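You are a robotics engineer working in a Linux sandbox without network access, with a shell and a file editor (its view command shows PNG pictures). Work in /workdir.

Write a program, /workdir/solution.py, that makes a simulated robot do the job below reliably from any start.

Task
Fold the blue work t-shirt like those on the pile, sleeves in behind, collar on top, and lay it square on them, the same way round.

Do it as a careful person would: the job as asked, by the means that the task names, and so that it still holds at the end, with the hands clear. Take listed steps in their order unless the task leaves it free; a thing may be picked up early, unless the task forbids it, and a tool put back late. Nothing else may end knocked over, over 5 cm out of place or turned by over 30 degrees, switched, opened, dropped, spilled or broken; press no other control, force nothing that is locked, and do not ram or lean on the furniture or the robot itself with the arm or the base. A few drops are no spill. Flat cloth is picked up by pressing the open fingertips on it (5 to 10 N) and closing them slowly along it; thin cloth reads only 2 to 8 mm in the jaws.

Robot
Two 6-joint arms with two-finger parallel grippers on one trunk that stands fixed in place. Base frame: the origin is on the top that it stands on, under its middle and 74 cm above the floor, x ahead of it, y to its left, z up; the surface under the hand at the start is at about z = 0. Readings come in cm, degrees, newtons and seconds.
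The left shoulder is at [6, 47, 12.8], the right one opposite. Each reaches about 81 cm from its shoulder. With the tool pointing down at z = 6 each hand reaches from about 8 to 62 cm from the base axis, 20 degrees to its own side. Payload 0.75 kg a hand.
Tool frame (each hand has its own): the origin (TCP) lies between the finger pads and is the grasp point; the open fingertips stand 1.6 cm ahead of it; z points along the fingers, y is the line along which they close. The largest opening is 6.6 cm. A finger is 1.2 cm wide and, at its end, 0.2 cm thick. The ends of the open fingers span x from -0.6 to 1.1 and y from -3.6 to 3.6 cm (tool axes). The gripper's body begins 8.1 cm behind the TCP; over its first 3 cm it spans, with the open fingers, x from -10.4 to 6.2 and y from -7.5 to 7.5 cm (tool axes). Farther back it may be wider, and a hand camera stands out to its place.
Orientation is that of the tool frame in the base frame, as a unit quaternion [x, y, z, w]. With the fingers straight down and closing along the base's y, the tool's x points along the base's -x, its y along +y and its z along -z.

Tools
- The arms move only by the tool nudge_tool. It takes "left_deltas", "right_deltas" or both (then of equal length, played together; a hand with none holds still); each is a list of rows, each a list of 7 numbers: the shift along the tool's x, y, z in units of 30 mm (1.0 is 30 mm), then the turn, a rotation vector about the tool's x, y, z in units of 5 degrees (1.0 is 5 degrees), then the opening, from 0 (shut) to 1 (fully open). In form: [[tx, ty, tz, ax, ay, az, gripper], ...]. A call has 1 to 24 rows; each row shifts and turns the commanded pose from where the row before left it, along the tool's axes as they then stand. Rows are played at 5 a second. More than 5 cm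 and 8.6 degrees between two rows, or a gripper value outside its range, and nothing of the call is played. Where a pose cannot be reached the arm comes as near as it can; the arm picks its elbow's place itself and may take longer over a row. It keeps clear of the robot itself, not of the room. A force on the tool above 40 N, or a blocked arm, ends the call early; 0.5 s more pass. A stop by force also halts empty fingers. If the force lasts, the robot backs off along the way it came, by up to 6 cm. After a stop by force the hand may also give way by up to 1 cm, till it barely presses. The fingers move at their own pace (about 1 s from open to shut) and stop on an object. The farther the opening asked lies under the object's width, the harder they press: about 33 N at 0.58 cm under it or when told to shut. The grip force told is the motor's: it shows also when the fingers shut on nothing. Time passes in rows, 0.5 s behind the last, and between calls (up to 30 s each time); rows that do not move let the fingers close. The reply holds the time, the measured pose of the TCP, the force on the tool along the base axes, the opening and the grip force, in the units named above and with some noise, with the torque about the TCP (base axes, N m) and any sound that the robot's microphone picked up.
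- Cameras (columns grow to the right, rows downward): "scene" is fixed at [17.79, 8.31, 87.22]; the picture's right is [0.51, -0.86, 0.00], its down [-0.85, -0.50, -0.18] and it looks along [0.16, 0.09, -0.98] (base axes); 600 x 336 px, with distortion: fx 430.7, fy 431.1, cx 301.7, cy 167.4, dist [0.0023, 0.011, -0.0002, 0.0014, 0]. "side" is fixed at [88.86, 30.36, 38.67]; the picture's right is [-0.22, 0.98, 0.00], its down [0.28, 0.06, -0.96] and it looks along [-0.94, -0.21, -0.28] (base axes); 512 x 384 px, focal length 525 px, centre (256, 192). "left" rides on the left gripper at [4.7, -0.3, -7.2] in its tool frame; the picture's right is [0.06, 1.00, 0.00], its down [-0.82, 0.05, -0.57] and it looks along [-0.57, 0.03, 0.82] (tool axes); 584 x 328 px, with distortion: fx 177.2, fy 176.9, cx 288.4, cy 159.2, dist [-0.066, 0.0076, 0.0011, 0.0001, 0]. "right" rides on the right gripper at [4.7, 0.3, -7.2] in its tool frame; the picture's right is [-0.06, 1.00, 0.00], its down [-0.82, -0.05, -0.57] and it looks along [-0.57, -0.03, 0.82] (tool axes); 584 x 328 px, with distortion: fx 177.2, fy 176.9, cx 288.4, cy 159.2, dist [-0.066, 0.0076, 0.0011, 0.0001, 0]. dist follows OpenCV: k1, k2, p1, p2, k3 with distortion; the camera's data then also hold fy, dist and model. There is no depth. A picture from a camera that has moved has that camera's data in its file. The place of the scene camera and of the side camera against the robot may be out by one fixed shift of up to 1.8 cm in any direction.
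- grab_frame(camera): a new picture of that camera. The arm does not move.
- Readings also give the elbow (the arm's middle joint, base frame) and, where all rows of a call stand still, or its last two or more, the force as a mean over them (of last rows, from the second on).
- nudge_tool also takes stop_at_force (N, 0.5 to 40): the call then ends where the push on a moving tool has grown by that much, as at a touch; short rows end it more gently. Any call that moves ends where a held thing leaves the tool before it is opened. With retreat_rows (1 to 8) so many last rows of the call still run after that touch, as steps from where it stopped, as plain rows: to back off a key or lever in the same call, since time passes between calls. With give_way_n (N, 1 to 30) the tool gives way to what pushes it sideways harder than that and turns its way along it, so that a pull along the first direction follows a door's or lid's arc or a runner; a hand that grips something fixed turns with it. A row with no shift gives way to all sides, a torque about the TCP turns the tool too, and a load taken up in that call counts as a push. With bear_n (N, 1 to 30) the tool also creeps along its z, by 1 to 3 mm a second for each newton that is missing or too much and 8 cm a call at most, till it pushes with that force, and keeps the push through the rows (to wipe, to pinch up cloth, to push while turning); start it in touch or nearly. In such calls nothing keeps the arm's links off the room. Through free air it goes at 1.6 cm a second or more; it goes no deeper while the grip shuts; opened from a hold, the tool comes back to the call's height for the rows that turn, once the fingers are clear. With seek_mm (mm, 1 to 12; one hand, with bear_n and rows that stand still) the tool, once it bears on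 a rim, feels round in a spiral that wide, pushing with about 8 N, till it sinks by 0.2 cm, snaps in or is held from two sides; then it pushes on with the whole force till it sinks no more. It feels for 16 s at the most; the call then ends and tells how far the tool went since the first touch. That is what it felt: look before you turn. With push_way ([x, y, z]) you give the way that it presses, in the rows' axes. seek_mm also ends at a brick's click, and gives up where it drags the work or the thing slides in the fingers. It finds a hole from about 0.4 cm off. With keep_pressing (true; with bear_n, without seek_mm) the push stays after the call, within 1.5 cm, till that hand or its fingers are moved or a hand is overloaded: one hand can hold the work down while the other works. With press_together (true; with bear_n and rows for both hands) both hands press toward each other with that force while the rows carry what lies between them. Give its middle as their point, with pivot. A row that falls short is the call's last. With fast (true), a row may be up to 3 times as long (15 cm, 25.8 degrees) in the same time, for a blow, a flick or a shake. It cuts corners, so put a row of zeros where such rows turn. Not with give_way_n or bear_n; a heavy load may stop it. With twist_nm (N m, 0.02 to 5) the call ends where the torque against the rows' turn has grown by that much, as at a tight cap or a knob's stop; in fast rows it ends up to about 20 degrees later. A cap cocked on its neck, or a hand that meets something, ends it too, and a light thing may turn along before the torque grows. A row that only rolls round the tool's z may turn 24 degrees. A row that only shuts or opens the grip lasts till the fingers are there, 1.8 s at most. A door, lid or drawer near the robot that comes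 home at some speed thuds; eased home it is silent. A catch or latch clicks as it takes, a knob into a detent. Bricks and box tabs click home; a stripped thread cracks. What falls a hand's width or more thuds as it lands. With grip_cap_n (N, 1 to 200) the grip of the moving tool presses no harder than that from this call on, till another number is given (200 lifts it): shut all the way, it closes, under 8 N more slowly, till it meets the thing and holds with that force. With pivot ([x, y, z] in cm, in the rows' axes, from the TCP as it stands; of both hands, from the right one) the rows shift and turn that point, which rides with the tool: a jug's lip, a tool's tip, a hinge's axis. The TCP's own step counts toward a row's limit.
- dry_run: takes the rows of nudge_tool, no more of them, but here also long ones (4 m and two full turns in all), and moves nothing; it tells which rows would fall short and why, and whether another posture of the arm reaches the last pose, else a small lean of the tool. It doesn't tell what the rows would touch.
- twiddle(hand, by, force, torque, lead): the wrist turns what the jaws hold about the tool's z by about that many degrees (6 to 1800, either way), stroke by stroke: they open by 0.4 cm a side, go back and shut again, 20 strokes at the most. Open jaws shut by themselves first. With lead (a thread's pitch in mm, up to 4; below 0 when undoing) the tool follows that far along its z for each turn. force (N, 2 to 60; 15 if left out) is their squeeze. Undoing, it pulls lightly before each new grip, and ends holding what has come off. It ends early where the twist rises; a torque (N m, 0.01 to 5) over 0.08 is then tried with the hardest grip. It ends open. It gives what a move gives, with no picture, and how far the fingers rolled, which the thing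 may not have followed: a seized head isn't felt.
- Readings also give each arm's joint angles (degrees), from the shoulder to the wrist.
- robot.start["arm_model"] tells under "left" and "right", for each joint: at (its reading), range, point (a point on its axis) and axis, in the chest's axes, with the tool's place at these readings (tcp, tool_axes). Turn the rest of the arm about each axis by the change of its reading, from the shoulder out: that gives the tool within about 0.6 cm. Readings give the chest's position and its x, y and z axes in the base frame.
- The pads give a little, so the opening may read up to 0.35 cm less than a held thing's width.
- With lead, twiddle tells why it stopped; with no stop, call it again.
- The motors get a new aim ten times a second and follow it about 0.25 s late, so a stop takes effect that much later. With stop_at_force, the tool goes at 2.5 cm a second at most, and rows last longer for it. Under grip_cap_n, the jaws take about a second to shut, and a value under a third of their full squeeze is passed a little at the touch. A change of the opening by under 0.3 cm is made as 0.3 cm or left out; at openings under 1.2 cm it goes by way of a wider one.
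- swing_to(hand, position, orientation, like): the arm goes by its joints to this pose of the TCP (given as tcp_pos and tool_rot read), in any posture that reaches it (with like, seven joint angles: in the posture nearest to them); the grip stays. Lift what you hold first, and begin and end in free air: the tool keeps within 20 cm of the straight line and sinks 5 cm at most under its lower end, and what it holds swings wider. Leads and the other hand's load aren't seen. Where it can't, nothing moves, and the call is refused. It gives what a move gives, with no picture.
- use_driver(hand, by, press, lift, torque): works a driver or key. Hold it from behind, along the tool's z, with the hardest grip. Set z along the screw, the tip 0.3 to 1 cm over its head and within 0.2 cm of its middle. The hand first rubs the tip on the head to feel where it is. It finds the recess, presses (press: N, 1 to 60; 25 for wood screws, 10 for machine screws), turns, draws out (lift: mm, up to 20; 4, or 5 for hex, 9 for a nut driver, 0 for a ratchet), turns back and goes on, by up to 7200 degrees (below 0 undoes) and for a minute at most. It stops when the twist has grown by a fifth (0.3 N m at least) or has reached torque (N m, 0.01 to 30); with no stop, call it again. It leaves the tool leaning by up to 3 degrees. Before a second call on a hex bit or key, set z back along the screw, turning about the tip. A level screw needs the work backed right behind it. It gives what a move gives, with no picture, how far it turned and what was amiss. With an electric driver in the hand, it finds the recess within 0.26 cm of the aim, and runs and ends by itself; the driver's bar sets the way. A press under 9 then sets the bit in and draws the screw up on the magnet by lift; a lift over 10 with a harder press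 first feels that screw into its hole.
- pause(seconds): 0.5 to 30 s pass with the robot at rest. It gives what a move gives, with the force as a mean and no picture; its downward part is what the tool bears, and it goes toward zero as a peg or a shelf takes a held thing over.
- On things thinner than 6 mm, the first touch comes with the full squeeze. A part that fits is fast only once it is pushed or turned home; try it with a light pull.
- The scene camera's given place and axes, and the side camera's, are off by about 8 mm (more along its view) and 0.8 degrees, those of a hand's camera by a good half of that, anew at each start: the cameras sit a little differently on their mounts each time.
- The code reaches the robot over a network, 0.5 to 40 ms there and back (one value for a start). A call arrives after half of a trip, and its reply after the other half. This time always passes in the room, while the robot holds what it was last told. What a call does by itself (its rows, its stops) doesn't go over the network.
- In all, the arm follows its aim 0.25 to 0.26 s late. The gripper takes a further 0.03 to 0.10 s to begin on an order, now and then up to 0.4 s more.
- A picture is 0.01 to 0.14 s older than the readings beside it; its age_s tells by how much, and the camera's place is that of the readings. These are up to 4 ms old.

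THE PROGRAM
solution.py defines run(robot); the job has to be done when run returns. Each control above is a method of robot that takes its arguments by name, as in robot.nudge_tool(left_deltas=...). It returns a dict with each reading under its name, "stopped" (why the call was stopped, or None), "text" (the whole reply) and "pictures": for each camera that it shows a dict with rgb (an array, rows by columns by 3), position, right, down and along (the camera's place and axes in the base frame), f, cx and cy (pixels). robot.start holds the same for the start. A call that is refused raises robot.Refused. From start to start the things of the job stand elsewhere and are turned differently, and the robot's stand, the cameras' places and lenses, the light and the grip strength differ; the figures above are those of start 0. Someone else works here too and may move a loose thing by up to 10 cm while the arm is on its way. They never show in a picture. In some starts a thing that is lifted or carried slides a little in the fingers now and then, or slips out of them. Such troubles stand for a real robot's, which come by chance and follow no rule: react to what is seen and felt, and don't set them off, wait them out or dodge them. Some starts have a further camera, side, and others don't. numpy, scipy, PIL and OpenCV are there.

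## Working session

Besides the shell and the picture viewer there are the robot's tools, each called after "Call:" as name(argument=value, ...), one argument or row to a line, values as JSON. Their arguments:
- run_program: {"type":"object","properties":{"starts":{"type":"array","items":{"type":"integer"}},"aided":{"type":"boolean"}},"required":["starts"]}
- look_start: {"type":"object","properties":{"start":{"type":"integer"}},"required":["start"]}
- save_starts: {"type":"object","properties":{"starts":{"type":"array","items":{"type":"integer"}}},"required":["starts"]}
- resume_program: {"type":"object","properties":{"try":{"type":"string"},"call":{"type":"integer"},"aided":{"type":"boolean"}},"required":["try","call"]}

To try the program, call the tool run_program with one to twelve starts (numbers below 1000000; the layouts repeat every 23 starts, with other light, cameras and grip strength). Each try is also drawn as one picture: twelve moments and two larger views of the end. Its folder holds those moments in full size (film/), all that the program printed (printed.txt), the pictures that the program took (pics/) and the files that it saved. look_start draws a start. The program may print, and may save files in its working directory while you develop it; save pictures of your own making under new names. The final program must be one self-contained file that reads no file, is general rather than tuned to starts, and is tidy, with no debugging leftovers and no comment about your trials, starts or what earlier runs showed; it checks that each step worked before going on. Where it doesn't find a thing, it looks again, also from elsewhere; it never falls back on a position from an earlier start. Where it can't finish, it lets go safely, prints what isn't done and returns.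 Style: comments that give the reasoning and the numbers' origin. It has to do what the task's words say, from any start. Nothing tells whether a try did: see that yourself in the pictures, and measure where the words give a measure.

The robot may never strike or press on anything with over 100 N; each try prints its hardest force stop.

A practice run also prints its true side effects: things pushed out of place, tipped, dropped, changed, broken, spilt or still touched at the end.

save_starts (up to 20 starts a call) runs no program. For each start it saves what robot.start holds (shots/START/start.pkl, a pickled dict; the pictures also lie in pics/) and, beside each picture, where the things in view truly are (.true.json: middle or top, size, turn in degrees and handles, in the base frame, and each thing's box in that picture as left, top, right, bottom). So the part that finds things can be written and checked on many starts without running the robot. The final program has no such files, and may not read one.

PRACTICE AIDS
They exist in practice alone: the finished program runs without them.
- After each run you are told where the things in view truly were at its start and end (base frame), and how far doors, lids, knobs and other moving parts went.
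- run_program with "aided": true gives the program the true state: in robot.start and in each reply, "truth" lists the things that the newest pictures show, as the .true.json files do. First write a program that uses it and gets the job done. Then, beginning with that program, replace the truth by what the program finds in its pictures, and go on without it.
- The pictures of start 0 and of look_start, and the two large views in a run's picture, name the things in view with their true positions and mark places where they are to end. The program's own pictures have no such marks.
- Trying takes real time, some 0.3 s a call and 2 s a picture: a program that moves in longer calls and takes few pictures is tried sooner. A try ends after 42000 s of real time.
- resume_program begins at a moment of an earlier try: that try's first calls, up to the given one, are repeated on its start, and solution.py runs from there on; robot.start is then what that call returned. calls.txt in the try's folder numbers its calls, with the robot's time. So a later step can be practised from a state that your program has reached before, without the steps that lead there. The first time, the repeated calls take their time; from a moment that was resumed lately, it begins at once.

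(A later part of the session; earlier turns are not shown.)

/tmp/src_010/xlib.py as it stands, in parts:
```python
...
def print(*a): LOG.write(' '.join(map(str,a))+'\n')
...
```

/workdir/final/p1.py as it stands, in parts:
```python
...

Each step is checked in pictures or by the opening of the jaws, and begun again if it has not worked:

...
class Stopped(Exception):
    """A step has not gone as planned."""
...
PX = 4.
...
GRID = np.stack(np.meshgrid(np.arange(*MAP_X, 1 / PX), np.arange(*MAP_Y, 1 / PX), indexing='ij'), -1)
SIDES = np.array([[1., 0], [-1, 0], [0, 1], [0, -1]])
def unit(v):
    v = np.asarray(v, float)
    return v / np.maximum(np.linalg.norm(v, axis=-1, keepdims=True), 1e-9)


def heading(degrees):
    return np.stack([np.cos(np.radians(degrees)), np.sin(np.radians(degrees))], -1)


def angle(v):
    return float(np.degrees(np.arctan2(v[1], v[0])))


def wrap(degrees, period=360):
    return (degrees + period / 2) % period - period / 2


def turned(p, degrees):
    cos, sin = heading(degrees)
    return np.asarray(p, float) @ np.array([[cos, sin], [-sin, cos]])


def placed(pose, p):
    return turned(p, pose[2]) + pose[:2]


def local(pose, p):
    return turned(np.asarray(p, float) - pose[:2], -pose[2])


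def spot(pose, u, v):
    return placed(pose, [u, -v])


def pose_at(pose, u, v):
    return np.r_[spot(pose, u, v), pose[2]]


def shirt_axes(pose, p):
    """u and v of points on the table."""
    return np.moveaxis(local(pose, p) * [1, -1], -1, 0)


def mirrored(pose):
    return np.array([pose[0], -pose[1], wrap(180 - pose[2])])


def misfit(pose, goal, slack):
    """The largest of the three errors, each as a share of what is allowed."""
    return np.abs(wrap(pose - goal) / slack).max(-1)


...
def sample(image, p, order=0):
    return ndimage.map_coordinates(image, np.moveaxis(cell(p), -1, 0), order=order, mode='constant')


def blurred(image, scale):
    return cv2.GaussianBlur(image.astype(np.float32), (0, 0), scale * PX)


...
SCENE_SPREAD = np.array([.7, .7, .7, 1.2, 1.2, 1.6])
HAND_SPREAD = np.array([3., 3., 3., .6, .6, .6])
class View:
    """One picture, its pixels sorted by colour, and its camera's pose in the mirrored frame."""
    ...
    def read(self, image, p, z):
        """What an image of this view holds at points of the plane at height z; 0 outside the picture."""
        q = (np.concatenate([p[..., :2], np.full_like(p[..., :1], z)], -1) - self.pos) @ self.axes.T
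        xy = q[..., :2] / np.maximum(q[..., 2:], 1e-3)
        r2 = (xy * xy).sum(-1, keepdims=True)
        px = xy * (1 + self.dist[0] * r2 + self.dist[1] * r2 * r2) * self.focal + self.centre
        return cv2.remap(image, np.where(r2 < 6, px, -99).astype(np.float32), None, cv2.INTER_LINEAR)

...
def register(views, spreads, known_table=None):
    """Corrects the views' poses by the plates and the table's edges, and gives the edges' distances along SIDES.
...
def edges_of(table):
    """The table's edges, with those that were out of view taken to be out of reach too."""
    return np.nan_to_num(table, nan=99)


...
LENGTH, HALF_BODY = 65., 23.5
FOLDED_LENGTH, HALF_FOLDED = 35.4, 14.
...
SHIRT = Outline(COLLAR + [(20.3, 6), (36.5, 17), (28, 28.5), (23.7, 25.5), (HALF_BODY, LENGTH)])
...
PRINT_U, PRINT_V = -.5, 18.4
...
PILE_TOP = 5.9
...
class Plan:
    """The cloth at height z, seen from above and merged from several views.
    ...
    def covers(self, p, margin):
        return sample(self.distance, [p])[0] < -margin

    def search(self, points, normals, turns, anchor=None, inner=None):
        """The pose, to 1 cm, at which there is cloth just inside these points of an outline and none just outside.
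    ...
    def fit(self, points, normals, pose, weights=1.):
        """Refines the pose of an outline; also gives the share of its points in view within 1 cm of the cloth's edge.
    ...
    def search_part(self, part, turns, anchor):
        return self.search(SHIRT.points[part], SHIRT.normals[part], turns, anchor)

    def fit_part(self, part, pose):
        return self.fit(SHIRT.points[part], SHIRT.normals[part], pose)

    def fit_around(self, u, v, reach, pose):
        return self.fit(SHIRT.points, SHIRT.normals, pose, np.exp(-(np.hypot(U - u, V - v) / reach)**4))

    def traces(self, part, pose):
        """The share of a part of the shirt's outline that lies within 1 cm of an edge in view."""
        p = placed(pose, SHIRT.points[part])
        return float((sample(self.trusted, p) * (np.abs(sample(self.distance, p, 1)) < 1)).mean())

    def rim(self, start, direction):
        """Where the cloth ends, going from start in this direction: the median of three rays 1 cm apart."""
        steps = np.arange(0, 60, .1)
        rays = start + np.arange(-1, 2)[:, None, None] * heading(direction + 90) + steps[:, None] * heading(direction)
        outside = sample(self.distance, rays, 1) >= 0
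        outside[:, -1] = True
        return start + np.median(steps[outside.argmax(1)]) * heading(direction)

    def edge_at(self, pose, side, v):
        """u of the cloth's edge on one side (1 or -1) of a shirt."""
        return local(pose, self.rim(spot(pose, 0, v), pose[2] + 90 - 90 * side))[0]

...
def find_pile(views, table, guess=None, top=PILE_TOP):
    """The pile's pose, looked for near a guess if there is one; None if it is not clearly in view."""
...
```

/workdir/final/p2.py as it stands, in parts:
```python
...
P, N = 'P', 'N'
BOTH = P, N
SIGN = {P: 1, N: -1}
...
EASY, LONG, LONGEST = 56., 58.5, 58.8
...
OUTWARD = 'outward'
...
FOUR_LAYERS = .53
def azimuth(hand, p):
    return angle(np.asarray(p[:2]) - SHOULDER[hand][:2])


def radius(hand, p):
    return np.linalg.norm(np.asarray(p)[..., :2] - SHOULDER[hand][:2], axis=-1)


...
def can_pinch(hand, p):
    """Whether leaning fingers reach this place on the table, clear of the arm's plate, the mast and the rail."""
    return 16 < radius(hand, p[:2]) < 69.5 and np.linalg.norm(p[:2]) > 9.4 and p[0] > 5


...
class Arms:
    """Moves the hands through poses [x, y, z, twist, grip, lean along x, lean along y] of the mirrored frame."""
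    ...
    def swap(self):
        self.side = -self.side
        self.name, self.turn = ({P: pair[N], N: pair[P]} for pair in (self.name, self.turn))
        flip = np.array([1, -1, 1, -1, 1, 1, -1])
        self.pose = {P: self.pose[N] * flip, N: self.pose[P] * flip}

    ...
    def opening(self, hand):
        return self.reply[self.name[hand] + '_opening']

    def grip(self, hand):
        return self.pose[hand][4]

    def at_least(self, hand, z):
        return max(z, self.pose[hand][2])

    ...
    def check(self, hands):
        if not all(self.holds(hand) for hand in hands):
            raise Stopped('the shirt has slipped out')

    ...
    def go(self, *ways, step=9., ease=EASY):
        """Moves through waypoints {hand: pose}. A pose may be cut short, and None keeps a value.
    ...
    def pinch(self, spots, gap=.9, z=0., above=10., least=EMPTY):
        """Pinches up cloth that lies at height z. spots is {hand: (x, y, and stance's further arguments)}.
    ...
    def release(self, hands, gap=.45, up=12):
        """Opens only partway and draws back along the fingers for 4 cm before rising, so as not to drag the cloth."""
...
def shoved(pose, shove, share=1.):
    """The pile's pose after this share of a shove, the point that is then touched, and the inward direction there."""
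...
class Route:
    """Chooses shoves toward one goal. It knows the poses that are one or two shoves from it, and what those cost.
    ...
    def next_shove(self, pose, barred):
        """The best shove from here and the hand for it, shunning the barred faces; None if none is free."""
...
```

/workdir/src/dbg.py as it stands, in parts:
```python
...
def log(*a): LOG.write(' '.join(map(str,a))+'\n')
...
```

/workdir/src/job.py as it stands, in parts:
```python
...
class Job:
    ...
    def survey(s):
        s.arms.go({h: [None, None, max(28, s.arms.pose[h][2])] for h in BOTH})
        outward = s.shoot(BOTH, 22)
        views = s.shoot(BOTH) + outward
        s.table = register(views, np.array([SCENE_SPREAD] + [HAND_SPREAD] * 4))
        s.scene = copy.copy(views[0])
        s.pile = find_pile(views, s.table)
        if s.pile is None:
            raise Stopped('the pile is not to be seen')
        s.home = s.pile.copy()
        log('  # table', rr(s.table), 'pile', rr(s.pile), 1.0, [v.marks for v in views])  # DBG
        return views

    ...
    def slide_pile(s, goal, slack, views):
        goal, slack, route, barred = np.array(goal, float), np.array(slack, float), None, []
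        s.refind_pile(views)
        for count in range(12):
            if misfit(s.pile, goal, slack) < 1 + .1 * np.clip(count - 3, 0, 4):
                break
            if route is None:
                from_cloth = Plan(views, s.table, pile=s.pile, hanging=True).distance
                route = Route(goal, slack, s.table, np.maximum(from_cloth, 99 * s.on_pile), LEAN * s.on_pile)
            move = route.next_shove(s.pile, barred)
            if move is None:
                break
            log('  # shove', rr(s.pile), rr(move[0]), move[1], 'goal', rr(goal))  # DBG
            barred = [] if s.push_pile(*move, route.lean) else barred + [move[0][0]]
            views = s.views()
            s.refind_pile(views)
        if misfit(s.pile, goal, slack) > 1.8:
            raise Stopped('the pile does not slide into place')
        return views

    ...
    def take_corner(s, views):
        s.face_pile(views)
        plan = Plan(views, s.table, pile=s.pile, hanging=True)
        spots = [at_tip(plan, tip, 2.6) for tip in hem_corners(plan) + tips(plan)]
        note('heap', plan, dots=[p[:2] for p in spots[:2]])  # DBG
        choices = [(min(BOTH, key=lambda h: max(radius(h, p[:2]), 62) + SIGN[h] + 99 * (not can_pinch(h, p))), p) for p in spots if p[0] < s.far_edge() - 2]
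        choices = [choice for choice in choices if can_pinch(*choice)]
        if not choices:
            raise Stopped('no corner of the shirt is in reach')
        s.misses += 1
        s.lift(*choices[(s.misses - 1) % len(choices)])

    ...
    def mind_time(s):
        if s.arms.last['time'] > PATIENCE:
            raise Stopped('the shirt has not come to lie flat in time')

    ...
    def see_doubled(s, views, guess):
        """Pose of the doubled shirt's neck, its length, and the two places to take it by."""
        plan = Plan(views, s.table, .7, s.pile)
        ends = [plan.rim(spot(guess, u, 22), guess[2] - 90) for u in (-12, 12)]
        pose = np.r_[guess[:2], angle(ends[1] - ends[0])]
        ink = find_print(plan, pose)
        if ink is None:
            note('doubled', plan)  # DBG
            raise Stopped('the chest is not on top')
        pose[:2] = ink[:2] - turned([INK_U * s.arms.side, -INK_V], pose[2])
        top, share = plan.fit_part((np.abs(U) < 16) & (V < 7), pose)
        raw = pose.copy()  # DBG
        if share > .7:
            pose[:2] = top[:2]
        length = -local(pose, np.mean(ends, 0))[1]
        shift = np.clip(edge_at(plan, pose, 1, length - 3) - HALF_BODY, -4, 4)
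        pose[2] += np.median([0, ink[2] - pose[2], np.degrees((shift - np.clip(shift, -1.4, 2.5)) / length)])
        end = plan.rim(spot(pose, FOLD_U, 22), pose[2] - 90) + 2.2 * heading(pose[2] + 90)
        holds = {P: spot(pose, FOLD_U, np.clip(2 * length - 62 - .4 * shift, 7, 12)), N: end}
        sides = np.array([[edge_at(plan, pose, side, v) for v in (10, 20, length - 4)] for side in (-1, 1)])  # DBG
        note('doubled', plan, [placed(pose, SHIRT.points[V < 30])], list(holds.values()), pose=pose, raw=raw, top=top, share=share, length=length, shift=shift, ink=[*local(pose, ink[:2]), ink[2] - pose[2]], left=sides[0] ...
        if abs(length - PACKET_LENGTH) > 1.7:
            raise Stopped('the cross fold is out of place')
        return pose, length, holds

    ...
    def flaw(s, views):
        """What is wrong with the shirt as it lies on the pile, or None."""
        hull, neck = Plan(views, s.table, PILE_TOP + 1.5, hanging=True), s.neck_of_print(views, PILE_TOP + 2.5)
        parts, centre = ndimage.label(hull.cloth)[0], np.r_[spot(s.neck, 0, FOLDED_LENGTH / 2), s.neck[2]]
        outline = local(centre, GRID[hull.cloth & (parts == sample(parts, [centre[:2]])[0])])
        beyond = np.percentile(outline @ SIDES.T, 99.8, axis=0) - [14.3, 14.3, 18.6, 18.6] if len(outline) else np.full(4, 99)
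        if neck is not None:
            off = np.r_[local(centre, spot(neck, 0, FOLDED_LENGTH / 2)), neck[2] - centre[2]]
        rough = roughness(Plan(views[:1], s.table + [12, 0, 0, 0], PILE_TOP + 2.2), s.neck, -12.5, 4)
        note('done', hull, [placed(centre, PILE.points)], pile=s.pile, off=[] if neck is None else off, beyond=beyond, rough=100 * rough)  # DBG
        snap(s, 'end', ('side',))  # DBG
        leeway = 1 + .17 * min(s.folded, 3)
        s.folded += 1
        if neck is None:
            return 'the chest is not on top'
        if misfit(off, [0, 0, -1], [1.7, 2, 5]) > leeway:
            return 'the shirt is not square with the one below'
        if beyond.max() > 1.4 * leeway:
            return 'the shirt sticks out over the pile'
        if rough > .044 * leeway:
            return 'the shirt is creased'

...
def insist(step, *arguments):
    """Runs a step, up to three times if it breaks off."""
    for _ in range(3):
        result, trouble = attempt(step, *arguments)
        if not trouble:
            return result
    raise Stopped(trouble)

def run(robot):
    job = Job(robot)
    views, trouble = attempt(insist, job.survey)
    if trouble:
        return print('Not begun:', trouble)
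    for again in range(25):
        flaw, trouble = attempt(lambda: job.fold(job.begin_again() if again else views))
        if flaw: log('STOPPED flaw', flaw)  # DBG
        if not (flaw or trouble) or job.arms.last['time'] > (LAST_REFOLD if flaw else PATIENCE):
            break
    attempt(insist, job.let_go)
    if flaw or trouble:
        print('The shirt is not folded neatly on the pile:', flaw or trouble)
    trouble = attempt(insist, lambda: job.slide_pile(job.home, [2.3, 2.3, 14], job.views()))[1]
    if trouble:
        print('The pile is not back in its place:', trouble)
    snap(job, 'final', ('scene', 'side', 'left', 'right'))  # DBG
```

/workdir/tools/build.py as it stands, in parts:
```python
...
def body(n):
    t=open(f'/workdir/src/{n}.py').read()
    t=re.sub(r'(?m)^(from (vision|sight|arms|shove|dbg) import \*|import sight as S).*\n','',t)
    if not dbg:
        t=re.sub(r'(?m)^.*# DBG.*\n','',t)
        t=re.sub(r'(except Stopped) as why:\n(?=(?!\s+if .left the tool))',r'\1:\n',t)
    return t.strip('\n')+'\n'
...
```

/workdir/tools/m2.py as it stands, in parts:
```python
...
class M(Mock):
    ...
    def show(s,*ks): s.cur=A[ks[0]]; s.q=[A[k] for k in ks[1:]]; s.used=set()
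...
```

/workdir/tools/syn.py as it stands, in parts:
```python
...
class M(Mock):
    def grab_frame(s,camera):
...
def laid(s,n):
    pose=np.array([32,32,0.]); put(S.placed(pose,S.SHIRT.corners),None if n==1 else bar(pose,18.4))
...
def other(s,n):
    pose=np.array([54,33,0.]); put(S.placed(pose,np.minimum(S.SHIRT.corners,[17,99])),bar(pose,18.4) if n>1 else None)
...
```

```bash
cd /workdir/final && cat > p3.py <<'EOF'


# -------------------------------------------------------------------------------------- where to take the shirt

# On the shoulder, 3 cm in from the sleeve's seam. Held there and by the hem's corner below, the shirt hangs flat.
SHOULDER_HOLD = 17.2, 7.1
# From there to the hem's corner is 58 cm, and a corner is 75 cm or more from the opposite sleeve. A span beyond
# this one therefore shows that the hands have opposite ends of the shirt.
DIAGONAL = 66.
# The length to double the shirt to: that of those on the pile, and a little for the folds' thickness.
DOUBLED_LENGTH = 36.
# The line of the near side fold.
FOLD_U = -14.2


def tips(plan):
    """Up to six tips of the cloth's outline, the best first.

    Half the neighbourhood of a straight edge is cloth, and less at a tip. Best is a sharp one with much cloth
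    behind it, as at a corner of the body.
    """
    close, wide = blurred(plan.cloth, 3), blurred(plan.cloth, 10)
    bluntness, found = np.where(plan.cloth & (close < .45), close - .7 * wide, np.inf), []
    while len(found) < 6 and bluntness.min() < np.inf:
        found.append(GRID[np.unravel_index(bluntness.argmin(), bluntness.shape)])
        bluntness[np.linalg.norm(GRID - found[-1], axis=-1) < 8] = np.inf
    return found


def hem_corners(plan):
    """A corner of the hem, if one lies open: only there do two edges longer than a sleeve meet squarely."""
    part = np.hypot(U - HALF_BODY, V - LENGTH) < 22
    points, normals = SHIRT.points[part] - [HALF_BODY, -LENGTH], SHIRT.normals[part]
    pose, share = plan.fit(points, normals, plan.search(points, normals, range(0, 360, 10)))
    return [pose[:2]] if share > .9 else []


def at_tip(plan, tip, inset=2.6):
    """A pinch across a tip of the cloth, so far inside that the tip is about as wide as the open jaws."""
    near = GRID[plan.cloth & (np.linalg.norm(GRID - tip, axis=-1) < 4)]
    if not len(near):
        raise Stopped('there is no cloth where it should lie')
    into = unit(near.mean(0) - tip)
    return (*(tip + inset * into), angle(into) + 90)


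def find_print(plan, pose, least=7):
    """Middle and direction of the white line on the chest; None if less than `least` square cm of it show."""
    u, v = shirt_axes(pose, GRID)
    # The cloth's edge is mixed with the white of the table, so it is left out.
    chest = plan.cloth & (plan.distance < -1.5) & (np.abs(u) < 15) & (np.abs(v - PRINT_V - 1) < 10)
    white = plan.lettering(chest)[0] if chest.any() else []
    if len(white) < least * PX**2:
        return None
    white = local(pose, white)
    middle, slope = np.percentile(white, [4, 96], axis=0).mean(0), np.polyfit(*white.T, 1)[0]
    return np.r_[placed(pose, middle), pose[2] + np.degrees(np.arctan(slope))]


def side_holds(plan, pose, side):
    """Pinches on the shoulder and the hem's corner of one side of an open shirt; None if one is out of reach."""
    u, v = SHOULDER_HOLD
    cloth = GRID[plan.cloth]
    corner = cloth[(local(pose, cloth) @ [.7 * side, -1]).argmax()]
    # The shoulder slopes by 20 degrees, and the jaws close along it.
    choices = {P: [(*spot(pose, side * (u - inset), v), pose[2] - 20 * side) for inset in (0, 1.5, 3)],
               N: [at_tip(plan, corner, inset) for inset in (2.6, 4, 5.5)]}
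    good = {h: [p for p in choices[h] if plan.covers(p, 1.2) and can_pinch(h, p)] for h in BOTH}
    return {h: good[h][0] for h in BOTH} if good[P] and good[N] else None


def free_shoulder(plan, held):
    """Looks for the loose shoulder of a shirt that is trailed by its diagonal, with the hem's corner at `held`.

    Gives a score (0 if it is not convincing), the shirt's pose and a pinch. The diagonal lies along y, which turns
    the shirt by 33 to 67 degrees, depending on where the other hand has it.
    """
    u, v = SHOULDER_HOLD
    corner, found = np.array([2 - HALF_BODY, 2 - LENGTH]), []
    pieces = (np.abs(U) < 9) & (V < 5), (U < -9) & (U > -30) & (V < 14), (U < -29) & (V > 12) & (V < 27)
    for turns in range(30, 51, 5), range(55, 66, 5):
        pose = plan.search_part((U < 9) & (V < 40), turns, (corner, held, 15))
        pose = plan.fit_part((U < 8) & (U > -30) & (V < 14), pose)[0]
        collar, shoulder, cuff = (plan.traces(piece, pose) for piece in pieces)
        place = (*spot(pose, -u, v), pose[2] + 20)
        score = collar + shoulder + cuff - .02 * max(np.linalg.norm(placed(pose, corner) - held) - 8, 0)
        likely = 33 < pose[2] < 67 and min(collar, shoulder) > .55 and score > 2 and can_pinch(P, place)
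        found.append((likely * score, pose, place))
    return max(found, key=lambda f: f[0])


def find_open(plan):
    """Fits a shirt laid out with its collar toward +y: (pose, share) by its lower part, and by its far shoulder.

    The two are fitted apart, since the cloth may be sheared. The near side, where the hands let go, is left out.
    """
    part = (U > -12) & (U < 30)
    pose = plan.search_part(part, range(-30, 31, 5), (np.zeros(2), np.array([31, 32]), 25))
    pose = plan.fit_part(part, pose)[0]
    return plan.fit_part((U > -10) & (V > 40), pose), plan.fit_around(14, 4, 15, pose)


def cross_fold(plan, hem, printed):
    """Two points of the cross fold that gives DOUBLED_LENGTH, one on the line of each side fold.

    By the pattern that fold lies 32.1 cm below the shoulder's edge, 31.4 above the hem and 20.9 below a point 4 cm
    over the print. The median of the three is still right if one part of the shirt is rumpled.
    """
    points = []
    for u in -HALF_FOLDED, HALF_FOLDED:
        upper, lower = spot(printed, u, -4), spot(hem, u, LENGTH - 9)
        down = angle(lower - upper)
        top, foot = plan.rim(upper, down + 180), plan.rim(lower, down)
        from_top = np.median([32.1, np.linalg.norm(foot - top) - 31.4, np.linalg.norm(upper - top) + 20.9])
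        points.append(top + from_top * heading(down))
    return np.array(points)


def seam_holds(plan, crease, far_edge):
    """Pinches on the cross fold, as near the side seams as the hands reach; None if one is more than 9 cm in."""
    across, middle = angle(crease[1] - crease[0]), crease.mean(0)
    insets = np.arange(1.7, 9, .3)[:, None] * heading(across)
    ends = [middle + min(np.linalg.norm(plan.rim(middle, way) - middle), HALF_BODY + 3) * heading(way)
            for way in (across + 180, across)]
    near = [p for p in ends[0] + insets if p[0] > 9.5 and can_pinch(P, p)]
    far = [p for p in ends[1] - insets if p[0] < far_edge - 2 and can_pinch(N, p)]
    return {P: (*near[0], across + 90), N: (*far[0], across + 90)} if near and far else None


# Smooth cloth shades by up to about 4 % over a few cm; a crease or a pushed-in collar brings that to 5 % and more.
SMOOTH = .044


def roughness(plan, neck, u_from, v_from):
    """How much the shading varies over the top of the folded shirt, between scales of 0.5 and 3 cm."""
    u, v = shirt_axes(neck, GRID)
    top = plan.cloth & (plan.distance < -1) & (u > u_from) & (u < 12.5) & (v > v_from) & (v < 33)
    if top.sum() < 100 * PX**2:
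        return 0.
    red, shade = plan.rgb[..., 0], np.log(plan.rgb[..., 2] + 1e-3)
    lettering = top & (v > 12) & (red > 1.4 * np.median(red[top]))
    top &= ~ndimage.binary_dilation(lettering, iterations=3)
    fine, coarse = (blurred(shade * top, scale)[top] / blurred(top, scale)[top] for scale in (.5, 3))
    return (fine - coarse).std()
EOF
cat > p4.py <<'EOF'


# ------------------------------------------------------------------------------------------------------ the job

# From here, in front of its own shoulder, a hand's camera looks across the table, and its arm hides little of it.
LOOKOUT = {hand: [30, 50 * SIGN[hand], 40, -90 * SIGN[hand], 1, 0, 0] for hand in BOTH}
# The longest step of a plain row. It makes 25 cm a second, which the hanging shirt follows without flying.
STEADY = 4.9
# With the shirt on the pile, pushing fingers lean by this much, so that their tips touch only the shirts below.
PUSH_LEAN = 14
# The holds on the side fold are only some 22 cm apart, so the wrists lean outward by this much to clear each other.
TOE_IN = 8
# A round from heap to pile takes 200 to 700 s. A shirt that is not neat is taken off again only while a slow round
# still fits in before the job is given up.
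PATIENCE = 1800
LAST_REFOLD = PATIENCE - 700


def rod(arms):
    """Gives a maker of waypoints that carry both holds as on a rod, and the rod's present middle and direction."""
    between = arms.pose[P][:2] - arms.pose[N][:2]
    length, held = np.linalg.norm(between), 90 + wrap(angle(between) - 90)
    twist = {hand: arms.pose[hand][3] for hand in BOTH}

    def carry(middle, z, turn, stretch, toe_in=0., lean=0.):
        return {h: [*(middle + SIGN[h] * (length + stretch) / 2 * heading(turn)), z, twist[h] + turn - held, 0,
                    *(lean * heading(turn - 90) - SIGN[h] * toe_in * heading(turn))] for h in BOTH}

    return carry, arms.pose[N][:2] + between / 2, held


def pair(x, y, z, span):
    """A waypoint with the shut hands abreast, about y. x is one number, or one for each hand."""
    return {h: [ahead, y + SIGN[h] * span / 2, z, None, 0, 0, 0] for h, ahead in zip(BOTH, np.broadcast_to(x, 2))}


class Job:
    def __init__(self, robot):
        self.robot, self.arms = robot, Arms(robot)
        self.table = None      # its edges along SIDES
        self.scene = None      # a view with the scene camera's corrected pose
        self.pile = None       # where the pile is
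        self.home = None       # where it stood
        self.neck = None       # the neck of its top shirt, when ours is laid on it
        self.on_pile = False
        self.misses = 0        # grasps in a row that have failed
        self.folded = 0        # how often the shirt has been folded and inspected

    # Looking

    def time(self):
        return self.arms.reply['time']

    def mind_time(self):
        if self.time() > PATIENCE:
            raise Stopped('the shirt has not come to lie flat in time')

    def far_edge(self):
        return np.nan_to_num(self.table[0], nan=70)

    def mirror(self, views=()):
        self.arms.swap()
        for view in self.scene, *views:
            view.mirror()
        self.table = self.table[[0, 1, 3, 2]]
        self.pile, self.home = mirrored(self.pile), mirrored(self.home)

    def face_pile(self, views=()):
        """Mirrors so that the pile's place is at +y."""
        if self.home[1] < 0:
            self.mirror(views)

    def shoot(self, hands, outward=False):
        """Pictures by the scene camera and these hands; or by the hands alone, turned toward the table's ends."""
        arms = self.arms
        poses = {h: LOOKOUT[h][:6] + [22 * SIGN[h] * outward] for h in hands}
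        if any(np.abs(arms.pose[h] - poses[h]).max() > 1 for h in hands):
            arms.go(*[{h: [None, None, 18]} for h in hands if arms.pose[h][2] < 9], poses, step=13)
        cameras = ([] if outward else ['scene']) + [arms.name[h] for h in hands]
        return [View(self.robot.grab_frame(camera=camera)['pictures'][camera], arms.side) for camera in cameras]

    def views(self, hands=BOTH):
        """New views with corrected poses. A hand's camera is off anew after each move, the scene camera is not."""
        views = self.shoot(hands)
        views[0].pos, views[0].axes = self.scene.pos, self.scene.axes
        if hands:
            register(views[1:], np.array([HAND_SPREAD] * len(hands)), self.table)
        return views

    def plan(self, views, z=.4, beyond=0, solid=False):
        """The loose shirt, up to `beyond` cm past the far edge of the table."""
        return Plan(views, self.table + [beyond, 0, 0, 0], z, self.pile, solid)

    def plan_on_pile(self, views):
        """The top of the folded shirt. It may be seen against the floor, as it lies higher than the table's edge."""
        return Plan(views, self.table + [12, 0, 0, 0], PILE_TOP + 2.2)

    def survey(self):
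        self.arms.go({h: [None, None, self.arms.at_least(h, 28)] for h in BOTH})
        outward = self.shoot(BOTH, outward=True)
        views = self.shoot(BOTH) + outward
        self.table = register(views, np.array([SCENE_SPREAD] + [HAND_SPREAD] * 4))
        self.scene = copy.copy(views[0])
        self.pile = find_pile(views, self.table)
        if self.pile is None:
            raise Stopped('the pile is not to be seen')
        self.home = self.pile.copy()
        return views

    def refind_pile(self, views):
        top = PILE_TOP + 2 * self.on_pile
        seen = find_pile(views, self.table, self.pile, top)
        if seen is None:
            outward = self.shoot(BOTH, outward=True)
            register(outward, np.array([HAND_SPREAD] * 2), self.table)
            seen = find_pile(views + outward, self.table, self.pile, top)
        if seen is None:
            raise Stopped('the pile is not to be seen')
        self.pile = seen

    # Moving the pile

    def push_pile(self, shove, hand, lean):
        """One shove with the open jaws flat against a face; tells whether it ran to its end."""
        arms, start, done = self.arms, self.pile, False
        _, touch, facing = shoved(start, shove, .5)
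        # The jaws work either way round. The way is taken that leaves the wrist enough roll for the whole shove.
        outward = azimuth(hand, touch)
        roll = wrap(facing - outward)
        roll -= 180 * np.sign(roll) * (abs(roll) + abs(facing - shoved(start, shove)[2]) > 135)
        twist = outward + roll - facing

        def at(share, clear, z=2.3 - lean / 70, **how):
            # The tips go half a cm over the table, so that they push the lowest shirt and the pile does not fan
            # out. Past the table's edge they go higher, so as not to catch on it.
            _, touch, facing = shoved(start, shove, share)
            p = touch - clear * heading(facing)
            off_table = (SIDES @ p > edges_of(self.table) - 1.5).any()
            return {hand: [*p, z + .9 * off_table, facing + twist, 1, *lean * heading(facing)], **how}

        # The first rows are short, to meet the pile gently; then it goes at about 10 cm a second.
        path = 20 * np.linalg.norm(shoved(start, shove, .05)[1] - shoved(start, shove, 0)[1])
        marks = [m for m in (1, 2.4) if m < path - .5] + list(np.linspace(min(4.2, path), path, 1 + int(path / 2.2)))
        try:
            arms.go(at(0, 4, 21, ease=EASY), at(0, 4, 11, ease=57), at(0, 4, 4.2, step=3), ease=LONGEST)
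            self.pile = shoved(start, shove, .3)[0]
            arms.go(at(0, 3), at(0, 1, rows=2), *[at(m / path, 1) for m in marks], {'rows': 1}, ease=LONGEST)
            self.pile, done = shoved(start, shove)[0], True
        except Stopped as stop:
            print('A push on the pile broke off:', stop)
        back = arms.pose[hand][:2] - 3 * heading(arms.pose[hand][3] - twist)
        arms.go({hand: [*back, arms.at_least(hand, 4)], 'ease': LONGEST},
                {hand: [*back, arms.at_least(hand, 22)], 'step': 7}, {hand: LOOKOUT[hand]})
        return done

    def slide_pile(self, goal, slack, views):
        """Shoves and looks in turn until the pile is within slack of the goal; gives the last views."""
        goal, slack, route, barred = np.array(goal, float), np.array(slack, float), None, []
        self.refind_pile(views)
        for count in range(12):
            # Each shove has an error of its own, so after a few a near miss is better left.
            if misfit(self.pile, goal, slack) < 1 + .1 * np.clip(count - 3, 0, 4):
                break
            if route is None:
                from_cloth = np.maximum(self.plan(views, solid=True).distance, 99 * self.on_pile)
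                route = Route(goal, slack, self.table, from_cloth, PUSH_LEAN * self.on_pile)
            move = route.next_shove(self.pile, barred)
            if move is None:
                break
            shove, hand = move
            barred = [] if self.push_pile(shove, hand, route.lean) else barred + [shove[0]]
            views = self.views()
            self.refind_pile(views)
        if misfit(self.pile, goal, slack) > 1.8:
            raise Stopped('the pile does not slide into place')
        return views

    def make_room(self, views):
        """The open shirt reaches 33 cm to either side, so the pile stands crosswise beyond that."""
        self.face_pile(views)
        if self.pile[1] < 49:
            goal = 39, min(54, edges_of(self.table)[2] - 17.2), 90 * np.sign(wrap(self.home[2]))
            views = self.slide_pile(goal, [4.5, 2.5, 10], views)
        return views

    def lane(self, least=0.):
        """y of the line along which the shirt is handled: the middle, or up to 3 cm (or `least`) away from the pile."""
        return np.sign(self.pile[1]) * min(np.clip(abs(self.pile[1]) - 51, -3, 0), -least)

    # From the heap to the open shirt

    def lift(self, hand, place):
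        """Pinches one spot and lifts it, has the other hand let go, and mirrors so that N holds the shirt."""
        arms = self.arms
        # The fingers lean toward the cloth, so that it bends less sharply out of the jaws when it hangs.
        pitch = 20 * np.cos(np.radians(place[2] - 90 - azimuth(hand, place)))
        arms.pinch({hand: (*place, pitch)}, gap=.55, above=14)
        self.misses = 0
        if hand == P:
            self.mirror()
        if arms.grip(P) == 0:
            arms.release([P])
        arms.go({N: [None, None, 25, None, 0]}, step=6)

    def take_corner(self, views):
        """Lifts the heap by a corner of the hem or else its best tip; after a miss by the next best."""
        self.face_pile(views)
        plan, choices = self.plan(views, solid=True), []
        for place in (at_tip(plan, tip) for tip in hem_corners(plan) + tips(plan)):
            hands = [h for h in (N, P) if can_pinch(h, place) and place[0] < self.far_edge() - 2]
            if hands:
                # N is the hand away from the pile, and has it unless it would have to stretch.
                choices.append((min(hands, key=lambda h: max(radius(h, place[:2]), 62) + SIGN[h]), place))
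        if not choices:
            raise Stopped('no corner of the shirt is in reach')
        self.misses += 1
        self.lift(*choices[(self.misses - 1) % len(choices)])

    def stretch(self, x, y, z, span, step, most):
        """Lifts both holds and draws them apart until the cloth is taut; gives their distance then.

        The force readings are too coarse for this, but the soft arms show it: taut cloth keeps them 2 cm short.
        """
        arms, way = self.arms, pair(x, y, z, span)
        arms.go({h: [None, None, arms.at_least(h, 15), None, 0] for h in BOTH},
                {h: way[h][:3] + [OUTWARD, 0, 0, 0] for h in BOTH}, step=7)
        while True:
            arms.check(BOTH)
            reached = np.linalg.norm(arms.at(P) - arms.at(N))
            if span - reached > 2 or span >= most:
                return reached
            span += step
            arms.go(pair(x, y, z, span))

    def take_tail(self):
        """P takes the end of the shirt that hangs from N, which is its farthest point from there; gives the span.

        N hangs it clear of the table, then comes down sideways, so that the end lies on the table as a tail. If
        that is out of view or reach, it is laid again from lower down and farther over.
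        """
        arms = self.arms
        arms.go({N: [None, None, arms.at_least(N, 25), None, 0, 0, 0]},
                {N: [28, -24, 77, OUTWARD], P: LOOKOUT[P]}, step=8)
        for y, z, *way in ((-9, 75, (34, -40, 49)), (7, 60, (30, -5, 44), (34, -43, 28)), (10, 47, (34, -21, 21))):
            arms.go({N: [27, y, z, OUTWARD], 'step': 4}, {'rows': 3}, *[{N: [*p, OUTWARD]} for p in way], step=STEADY)
            arms.check([N])
            plan = self.plan(self.views([P]), solid=True)
            if plan.area:
                cloth = GRID[plan.cloth]
                place = at_tip(plan, cloth[(cloth @ [-.2, 1]).argmax()], 3.)
                # Cloth that is seen only farther over than this is still hanging.
                if can_pinch(P, place) and place[1] > y - 22:
                    arms.pinch({P: place}, gap=.6)
                    return self.stretch(36, self.lane(5), 52, z - 21, 4.5, 76)
        raise Stopped('the hanging end of the shirt is not to be seen')

    def sees_print(self, views, pose):
        """Whether a trailed shirt has its chest up. Most of the print may still be hidden, so a trace will do."""
        return find_print(self.plan(views, beyond=9), pose, .6) is not None

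    def find_shoulder(self):
        """Gives the pinch on the trailed shirt's loose shoulder, or None, and whether the chest is up.

        Either hand may have the hem's corner; this mirrors so that N has it.
        """
        views, found = self.views([]), []
        for _ in range(2):
            score, pose, place = free_shoulder(self.plan(views), self.arms.at(N)[:2])
            found.append((score, place, score > 0 and self.sees_print(views, pose)))
            self.mirror(views)
        score, place, chest_up = max(found, key=lambda f: f[0])
        if score > found[0][0]:
            self.mirror()
        return place if score else None, chest_up

    def trail(self, span):
        """Draws the taut diagonal down and outward, so that what hangs from it opens on the table, and looks at it."""
        arms, y, far = self.arms, self.lane(6), min(self.far_edge() + 7, 67)
        arms.go(pair(22, y, 50, span), {'rows': 2},
                *[pair(x, y, z, span) for x, z in ((40, 30), (56, 12), (far, 6))], step=STEADY)
        arms.check(BOTH)
        found = self.find_shoulder()
        # The holds come back over the table and together before P lets go, so that nothing falls off or springs.
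        ways = (8, 13, 2), (18, 14, 4), (19, 5, 20)
        arms.go(*[pair(far - back, self.lane(6), z, span - slack) for back, z, slack in ways], step=6)
        arms.release([P])
        return found

    def free_tip(self):
        """A pinch for P on the tip of the trailed shirt that lies nearest to the robot, or None."""
        plan = self.plan(self.views([P]), solid=True)
        places = [at_tip(plan, tip) for tip in tips(plan)]
        ranked = [(p[0] + .5 * abs(p[1] - self.lane(6)) + 2 * i, p) for i, p in enumerate(places) if can_pinch(P, p)]
        return min(ranked)[1] if ranked else None

    def hang_by_side(self, holds):
        """Lifts the shirt by one side and gives the span to carry it at. If that is no side's length, P lets go."""
        self.arms.pinch(holds, gap=.9 if len(holds) == 1 else .75)
        span = self.stretch(46, self.lane(), 54, 50, 4, DIAGONAL)
        if 49 < span < 64.7:
            return span - 1
        self.arms.release([P], up=4)
        return None

    def change_sides(self, span, surely):
        """Trails the hanging shirt outward and takes it by its other side; gives the new span, or None.

        Laying it inward shows the other face from trailing it outward. So unless told to change surely, this keeps
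        the old hold if the back comes up here.
        """
        arms, y, far = self.arms, self.lane(2), min(self.far_edge() + 2, 65)
        # On a short table the hands stay higher, which draws the loose side as far out as a longer trail would.
        low = max(7, 71 - far)
        arms.go(pair(19, y, 53, span), {'rows': 2},
                *[pair(x, y, z, span) for x, z in ((41, 31), (far - 5, low + 5), (far, low))], step=STEADY)
        arms.check(BOTH)
        views = self.views([])
        plan, loose = self.plan(views), U < -8
        anchor = np.multiply(SHOULDER_HOLD, [1, -1]), arms.at(P)[:2] + [low / 2, 0], 12
        pose, share = plan.fit_part(loose, plan.search_part(loose, range(-20, 21, 5), anchor))
        pose, top_share = plan.fit_around(-18, 5, 14, pose)
        holds = side_holds(plan, pose, -1) if max(share, top_share) > .65 else None
        if holds and not (surely or self.sees_print(views, pose)):
            return span
        back = min(self.far_edge() - 7, 59)
        arms.go(pair(back + 1, y, low + 3, span - 2), pair(back, y, 3.5, span - 4), step=6)
        arms.release(BOTH if holds else [P])
        return self.hang_by_side(holds) if holds else None

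    def lay_flat(self, span):
        """Lays the shirt that hangs by one side out flat, from far to near, as a tablecloth is laid.

        The hands come in about as fast as they come down, so the cloth neither drags nor heaps up. They end 3 cm
        apart in x, since the shoulder's hold is farther in than the hem's.
        """
        arms, y, ends = self.arms, self.lane(), np.array([13.5, 10.5])
        arms.go(pair(66, y, 52, span), {'rows': 2}, step=5)
        arms.check(BOTH)
        # At the end the hands are beside their own shoulders and have to keep 15 cm from them.
        last = min(span - 1.5, 61)
        aside = np.clip(y, last / 2 - 31.1, 32.3 - last / 2) - y
        ways = (39, 33, 0), (19, 11, .5), (5, 3, 1), (0, 2.2, 1)
        arms.go(*[pair(ends + x, y + k * aside, z, span + k * (last - span)) for x, z, k in ways], step=STEADY)
        arms.release(BOTH)

    def lay_from_corner(self, change_hold=False):
        """From any hold of N to the flat shirt.

        Taking the lowest point in turn soon gives a diagonal. Trailed, that shows the loose shoulder, and from the
        shoulder and the hem's corner below it the shirt hangs flat. If no shoulder shows, the hands may have the
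        wrong diagonal, and the loose tip starts the other one. change_hold gives up N's first hold in any case.
        """
        by_tip = False
        while True:
            self.mind_time()
            span = self.take_tail()
            if span < DIAGONAL or change_hold:
                self.arms.release([N], up=4)
                self.mirror()
                by_tip = change_hold = False
                continue
            if by_tip:
                # The loose tip is mostly a sleeve. If no shoulder shows again, the hand at the other end holds on.
                self.mirror()
            shoulder, chest_up = self.trail(span)
            if shoulder is None:
                tip = self.free_tip()
                by_tip, change_hold = tip is not None, tip is None
                if by_tip:
                    self.lift(P, tip)
                continue
            span, by_tip = self.hang_by_side({P: shoulder}), False
            if span and not chest_up:
                span = self.change_sides(span, surely=False)
            if span:
                self.lay_flat(span)
                return

    def find_flat(self, views):
        """The shirt's plan, and its poses by its lower part and by its shoulder, each None unless 75 % of that fits.

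        Mirrors so that the collar of an open shirt is toward +y.
        """
        found = []
        for _ in range(2):
            plan = self.plan(views, beyond=3)
            # The open shirt covers over 3000 square cm.
            if plan.area < 1800:
                return plan, None, None
            fits = find_open(plan)
            found.append((sum(share for _, share in fits), (plan, *[p if share > .75 else None for p, share in fits])))
            if found[-1][0] > min(1.75, found[0][0]):
                return found[-1][1]
            self.mirror(views)
        return found[0][1]

    def spread(self, views):
        """Goes on until the shirt lies flat with its chest up; gives the pinches for the cross fold."""
        retaken = 0
        while True:
            plan, hem, top = self.find_flat(views)
            pose = top if hem is None else hem
            printed = None if pose is None else find_print(plan, pose)
            if hem is not None and printed is not None:
                # The near side must reach 4 cm past its fold, and the chest lie where the hem says, not twisted.
                wide = max(plan.edge_at(hem, -1, v) for v in (37, 55)) < FOLD_U - 4.3
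                if wide and np.linalg.norm(printed[:2] - spot(hem, 0, PRINT_V - 1)) < 5:
                    seams = seam_holds(plan, cross_fold(plan, hem, printed), self.far_edge())
                    if seams:
                        return seams
            self.mind_time()

            # A shirt that is nearly right is taken by one side and laid again, twice at most. With one change of
            # sides, the far side keeps the same face on top and the near side turns the shirt over.
            holds = None
            if top is not None and retaken < 2 and not self.misses:
                holds = side_holds(plan, top, -1 if printed is None else 1)
            if holds:
                self.misses, retaken = 1, retaken + 1
                span = self.hang_by_side(holds)
                self.misses = 0
                span = span and self.change_sides(span, surely=True)
            else:
                span, retaken = None, 0
                self.take_corner(views)
            if span:
                self.lay_flat(span)
            else:
                self.lay_from_corner(change_hold=pose is not None)
            views = self.views()

    # From the open shirt to the pile

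    def double(self, seams):
        """Lifts the shirt by its cross fold and lays it down with the chest on top; gives about its neck's pose.

        It is laid with its collar toward the pile and 23 degrees askew: that leaves room for the pile to come in,
        and has the near side fold within reach of both hands.
        """
        arms = self.arms
        arms.pinch({P: seams[P], N: (*seams[N], 0, 180 * (self.home[1] < 0))})
        self.face_pile()
        carry, middle, held = rod(arms)
        start, end = np.array([[43., 3.], [27., -35.]])
        turn = angle(start - end) + 90
        # At 43 cm both halves hang clear of the table. The rod swings round in steps of 12 degrees at most.
        shares = np.linspace(0, 1, 3 + int(abs(turn - held) / 12))
        swing = [carry(middle + (start - middle) * k, 43, held + (turn - held) * k, 2) for k in shares]
        arms.go(carry(middle, 10, held, 1), *swing, {'rows': 4}, step=STEADY, ease=LONG)
        arms.check(BOTH)
        ways = (0, 40, 2), (9, 26, 2), (24, 13, 2), (33, 5.5, 1.5), (36.5, 3.2, 1), (41.5, 3, .5)
        arms.go(*[carry(start + gone * unit(end - start), z, turn, stretch) for gone, z, stretch in ways],
                {'rows': 1}, step=4, ease=LONG)
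        arms.release(BOTH)
        return np.r_[start + 3.5 * unit(end - start), turn - 180]

    def see_doubled(self, views, guess):
        """The doubled shirt's neck and length, and the two places on its near side fold to take it by."""
        plan = self.plan(views, .7)
        ends = [plan.rim(spot(guess, u, 22), guess[2] - 90) for u in (-12, 12)]
        pose = np.r_[guess[:2], angle(ends[1] - ends[0])]
        printed = find_print(plan, pose)
        if printed is None:
            raise Stopped('the chest is not on top')
        pose[:2] = printed[:2] - turned([PRINT_U * self.arms.side, -PRINT_V], pose[2])
        collar, share = plan.fit_part((np.abs(U) < 16) & (V < 7), pose)
        if share > .7:
            pose[:2] = collar[:2]
        length = -local(pose, np.mean(ends, 0))[1]
        # Of the 2.5 cm that the size may be off, the later folds need a part.
        if abs(length - DOUBLED_LENGTH) > 1.7:
            raise Stopped('the cross fold is out of place')

        # The cross fold, the print and the far seam each tell the shirt's direction, and any one may be askew.
        shift = np.clip(plan.edge_at(pose, 1, length - 3) - HALF_BODY, -4, 4)
        by_seam = np.degrees((shift - np.clip(shift, -1.4, 2.5)) / length)
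        pose[2] += np.median([0, printed[2] - pose[2], by_seam])
        # P holds as high up as it can, or the collar droops. But it must catch the hem, which ends underneath at
        # v = 2 * length - LENGTH, and lower on this side if the fold is askew.
        upper = np.clip(2 * length - LENGTH + 3 - .4 * shift, 7, 12)
        lower = plan.rim(spot(pose, FOLD_U, 22), pose[2] - 90) + 2.2 * heading(pose[2] + 90)
        return pose, length, {P: spot(pose, FOLD_U, upper), N: lower}

    def fetch_pile(self, views, pose):
        """Brings the pile, collar toward +y, as near the middle as it can stand clear of the doubled shirt."""
        shirt_ends = max(spot(pose, u, v)[1] for u, v in ((-20, 6), (-7, 0), (7, 0)))
        return self.slide_pile([37, max(25.5, shirt_ends + 23), 0], [2.5, 3.5, 10], views)

    def neck_by_print(self, views, z):
        """The neck of the top shirt on the pile, as its print at height z tells it; None if that is not in view."""
        printed = find_print(Plan(views, self.table, z), pose_at(self.pile, 0, -FOLDED_LENGTH / 2))
        return None if printed is None else pose_at(printed, -PRINT_U * self.arms.side, -PRINT_V)

    def take_doubled(self, guess):
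        """Fetches the pile and takes hold of the doubled shirt; gives its neck as it lies and as it is to lie."""
        arms = self.arms
        if any(arms.grip(h) < 1 for h in BOTH):
            arms.release(BOTH)
        views = self.views()
        before = self.see_doubled(views, guess)
        views = self.fetch_pile(views, before[0])
        # The view without the pile beside the collar is the better one, unless the shirt has been moved since.
        after = self.see_doubled(views, before[0])
        pose, length, holds = after if np.linalg.norm(after[2][N] - before[2][N]) > 2.5 else before

        # The outline is that of the whole pile; the print tells how its top shirt lies on the others.
        self.neck, printed = pose_at(self.pile, 0, -FOLDED_LENGTH / 2), self.neck_by_print(views, PILE_TOP)
        if printed is not None and misfit(printed, self.neck, [4, 3, 10]) < 1:
            self.neck += .8 * (printed - self.neck)

        # A hand that has not got all four layers tries again, deeper and a little down the shirt. The hands close
        # across the fold's line, which makes the crease, and P leans to keep the wrists apart.
        hands, onward = BOTH, {P: 1.1, N: -.3}
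        for count in range(4):
            if count:
                arms.release(hands, gap=.95, up=3)
            spots = {h: (*(holds[h] + count * onward[h] * heading(pose[2] - 90)), pose[2], 12 * (h == P))
                     for h in hands}
            arms.pinch(spots, gap=.95, z=.1 - .1 * count, above=4 if count else 10, least=FOUR_LAYERS / 2)
            hands = [h for h in BOTH if arms.opening(h) < FOUR_LAYERS]
            if not hands:
                break
        # The shirt is centred on the pile, but aimed 0.6 cm toward the collar, which droops inward as it hangs.
        return pose, pose_at(self.neck, 0, (FOLDED_LENGTH - length) / 2 - .6)

    def judge_lay(self):
        """How far the far fold lies beyond its place at P's end and at N's, the print's slant, and the roughness.

        What is not in view counts as right.
        """
        plan = self.plan_on_pile(self.views([]))
        u, v = shirt_axes(self.neck, GRID[plan.cloth])
        reach = np.array([u[(v > a) & (v < b) & (u < 24)].max(initial=13) for a, b in ((6, 13), (25, 34))])
        seen = sample(plan.known, [spot(self.neck, 17, 10), spot(self.neck, 19, 30)]).any()
        printed = find_print(plan, self.neck)
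        # The hanging shirt narrows, which shortens its far side; a print slanting by -2.3 degrees makes up for that.
        slant = 0 if printed is None else printed[2] - self.neck[2] + 2.3
        # The hands hide the near side.
        return (reach - [HALF_FOLDED, HALF_FOLDED + .4]) * seen, slant, roughness(plan, self.neck, -6, 9)

    def lay_on_pile(self, pose, goal):
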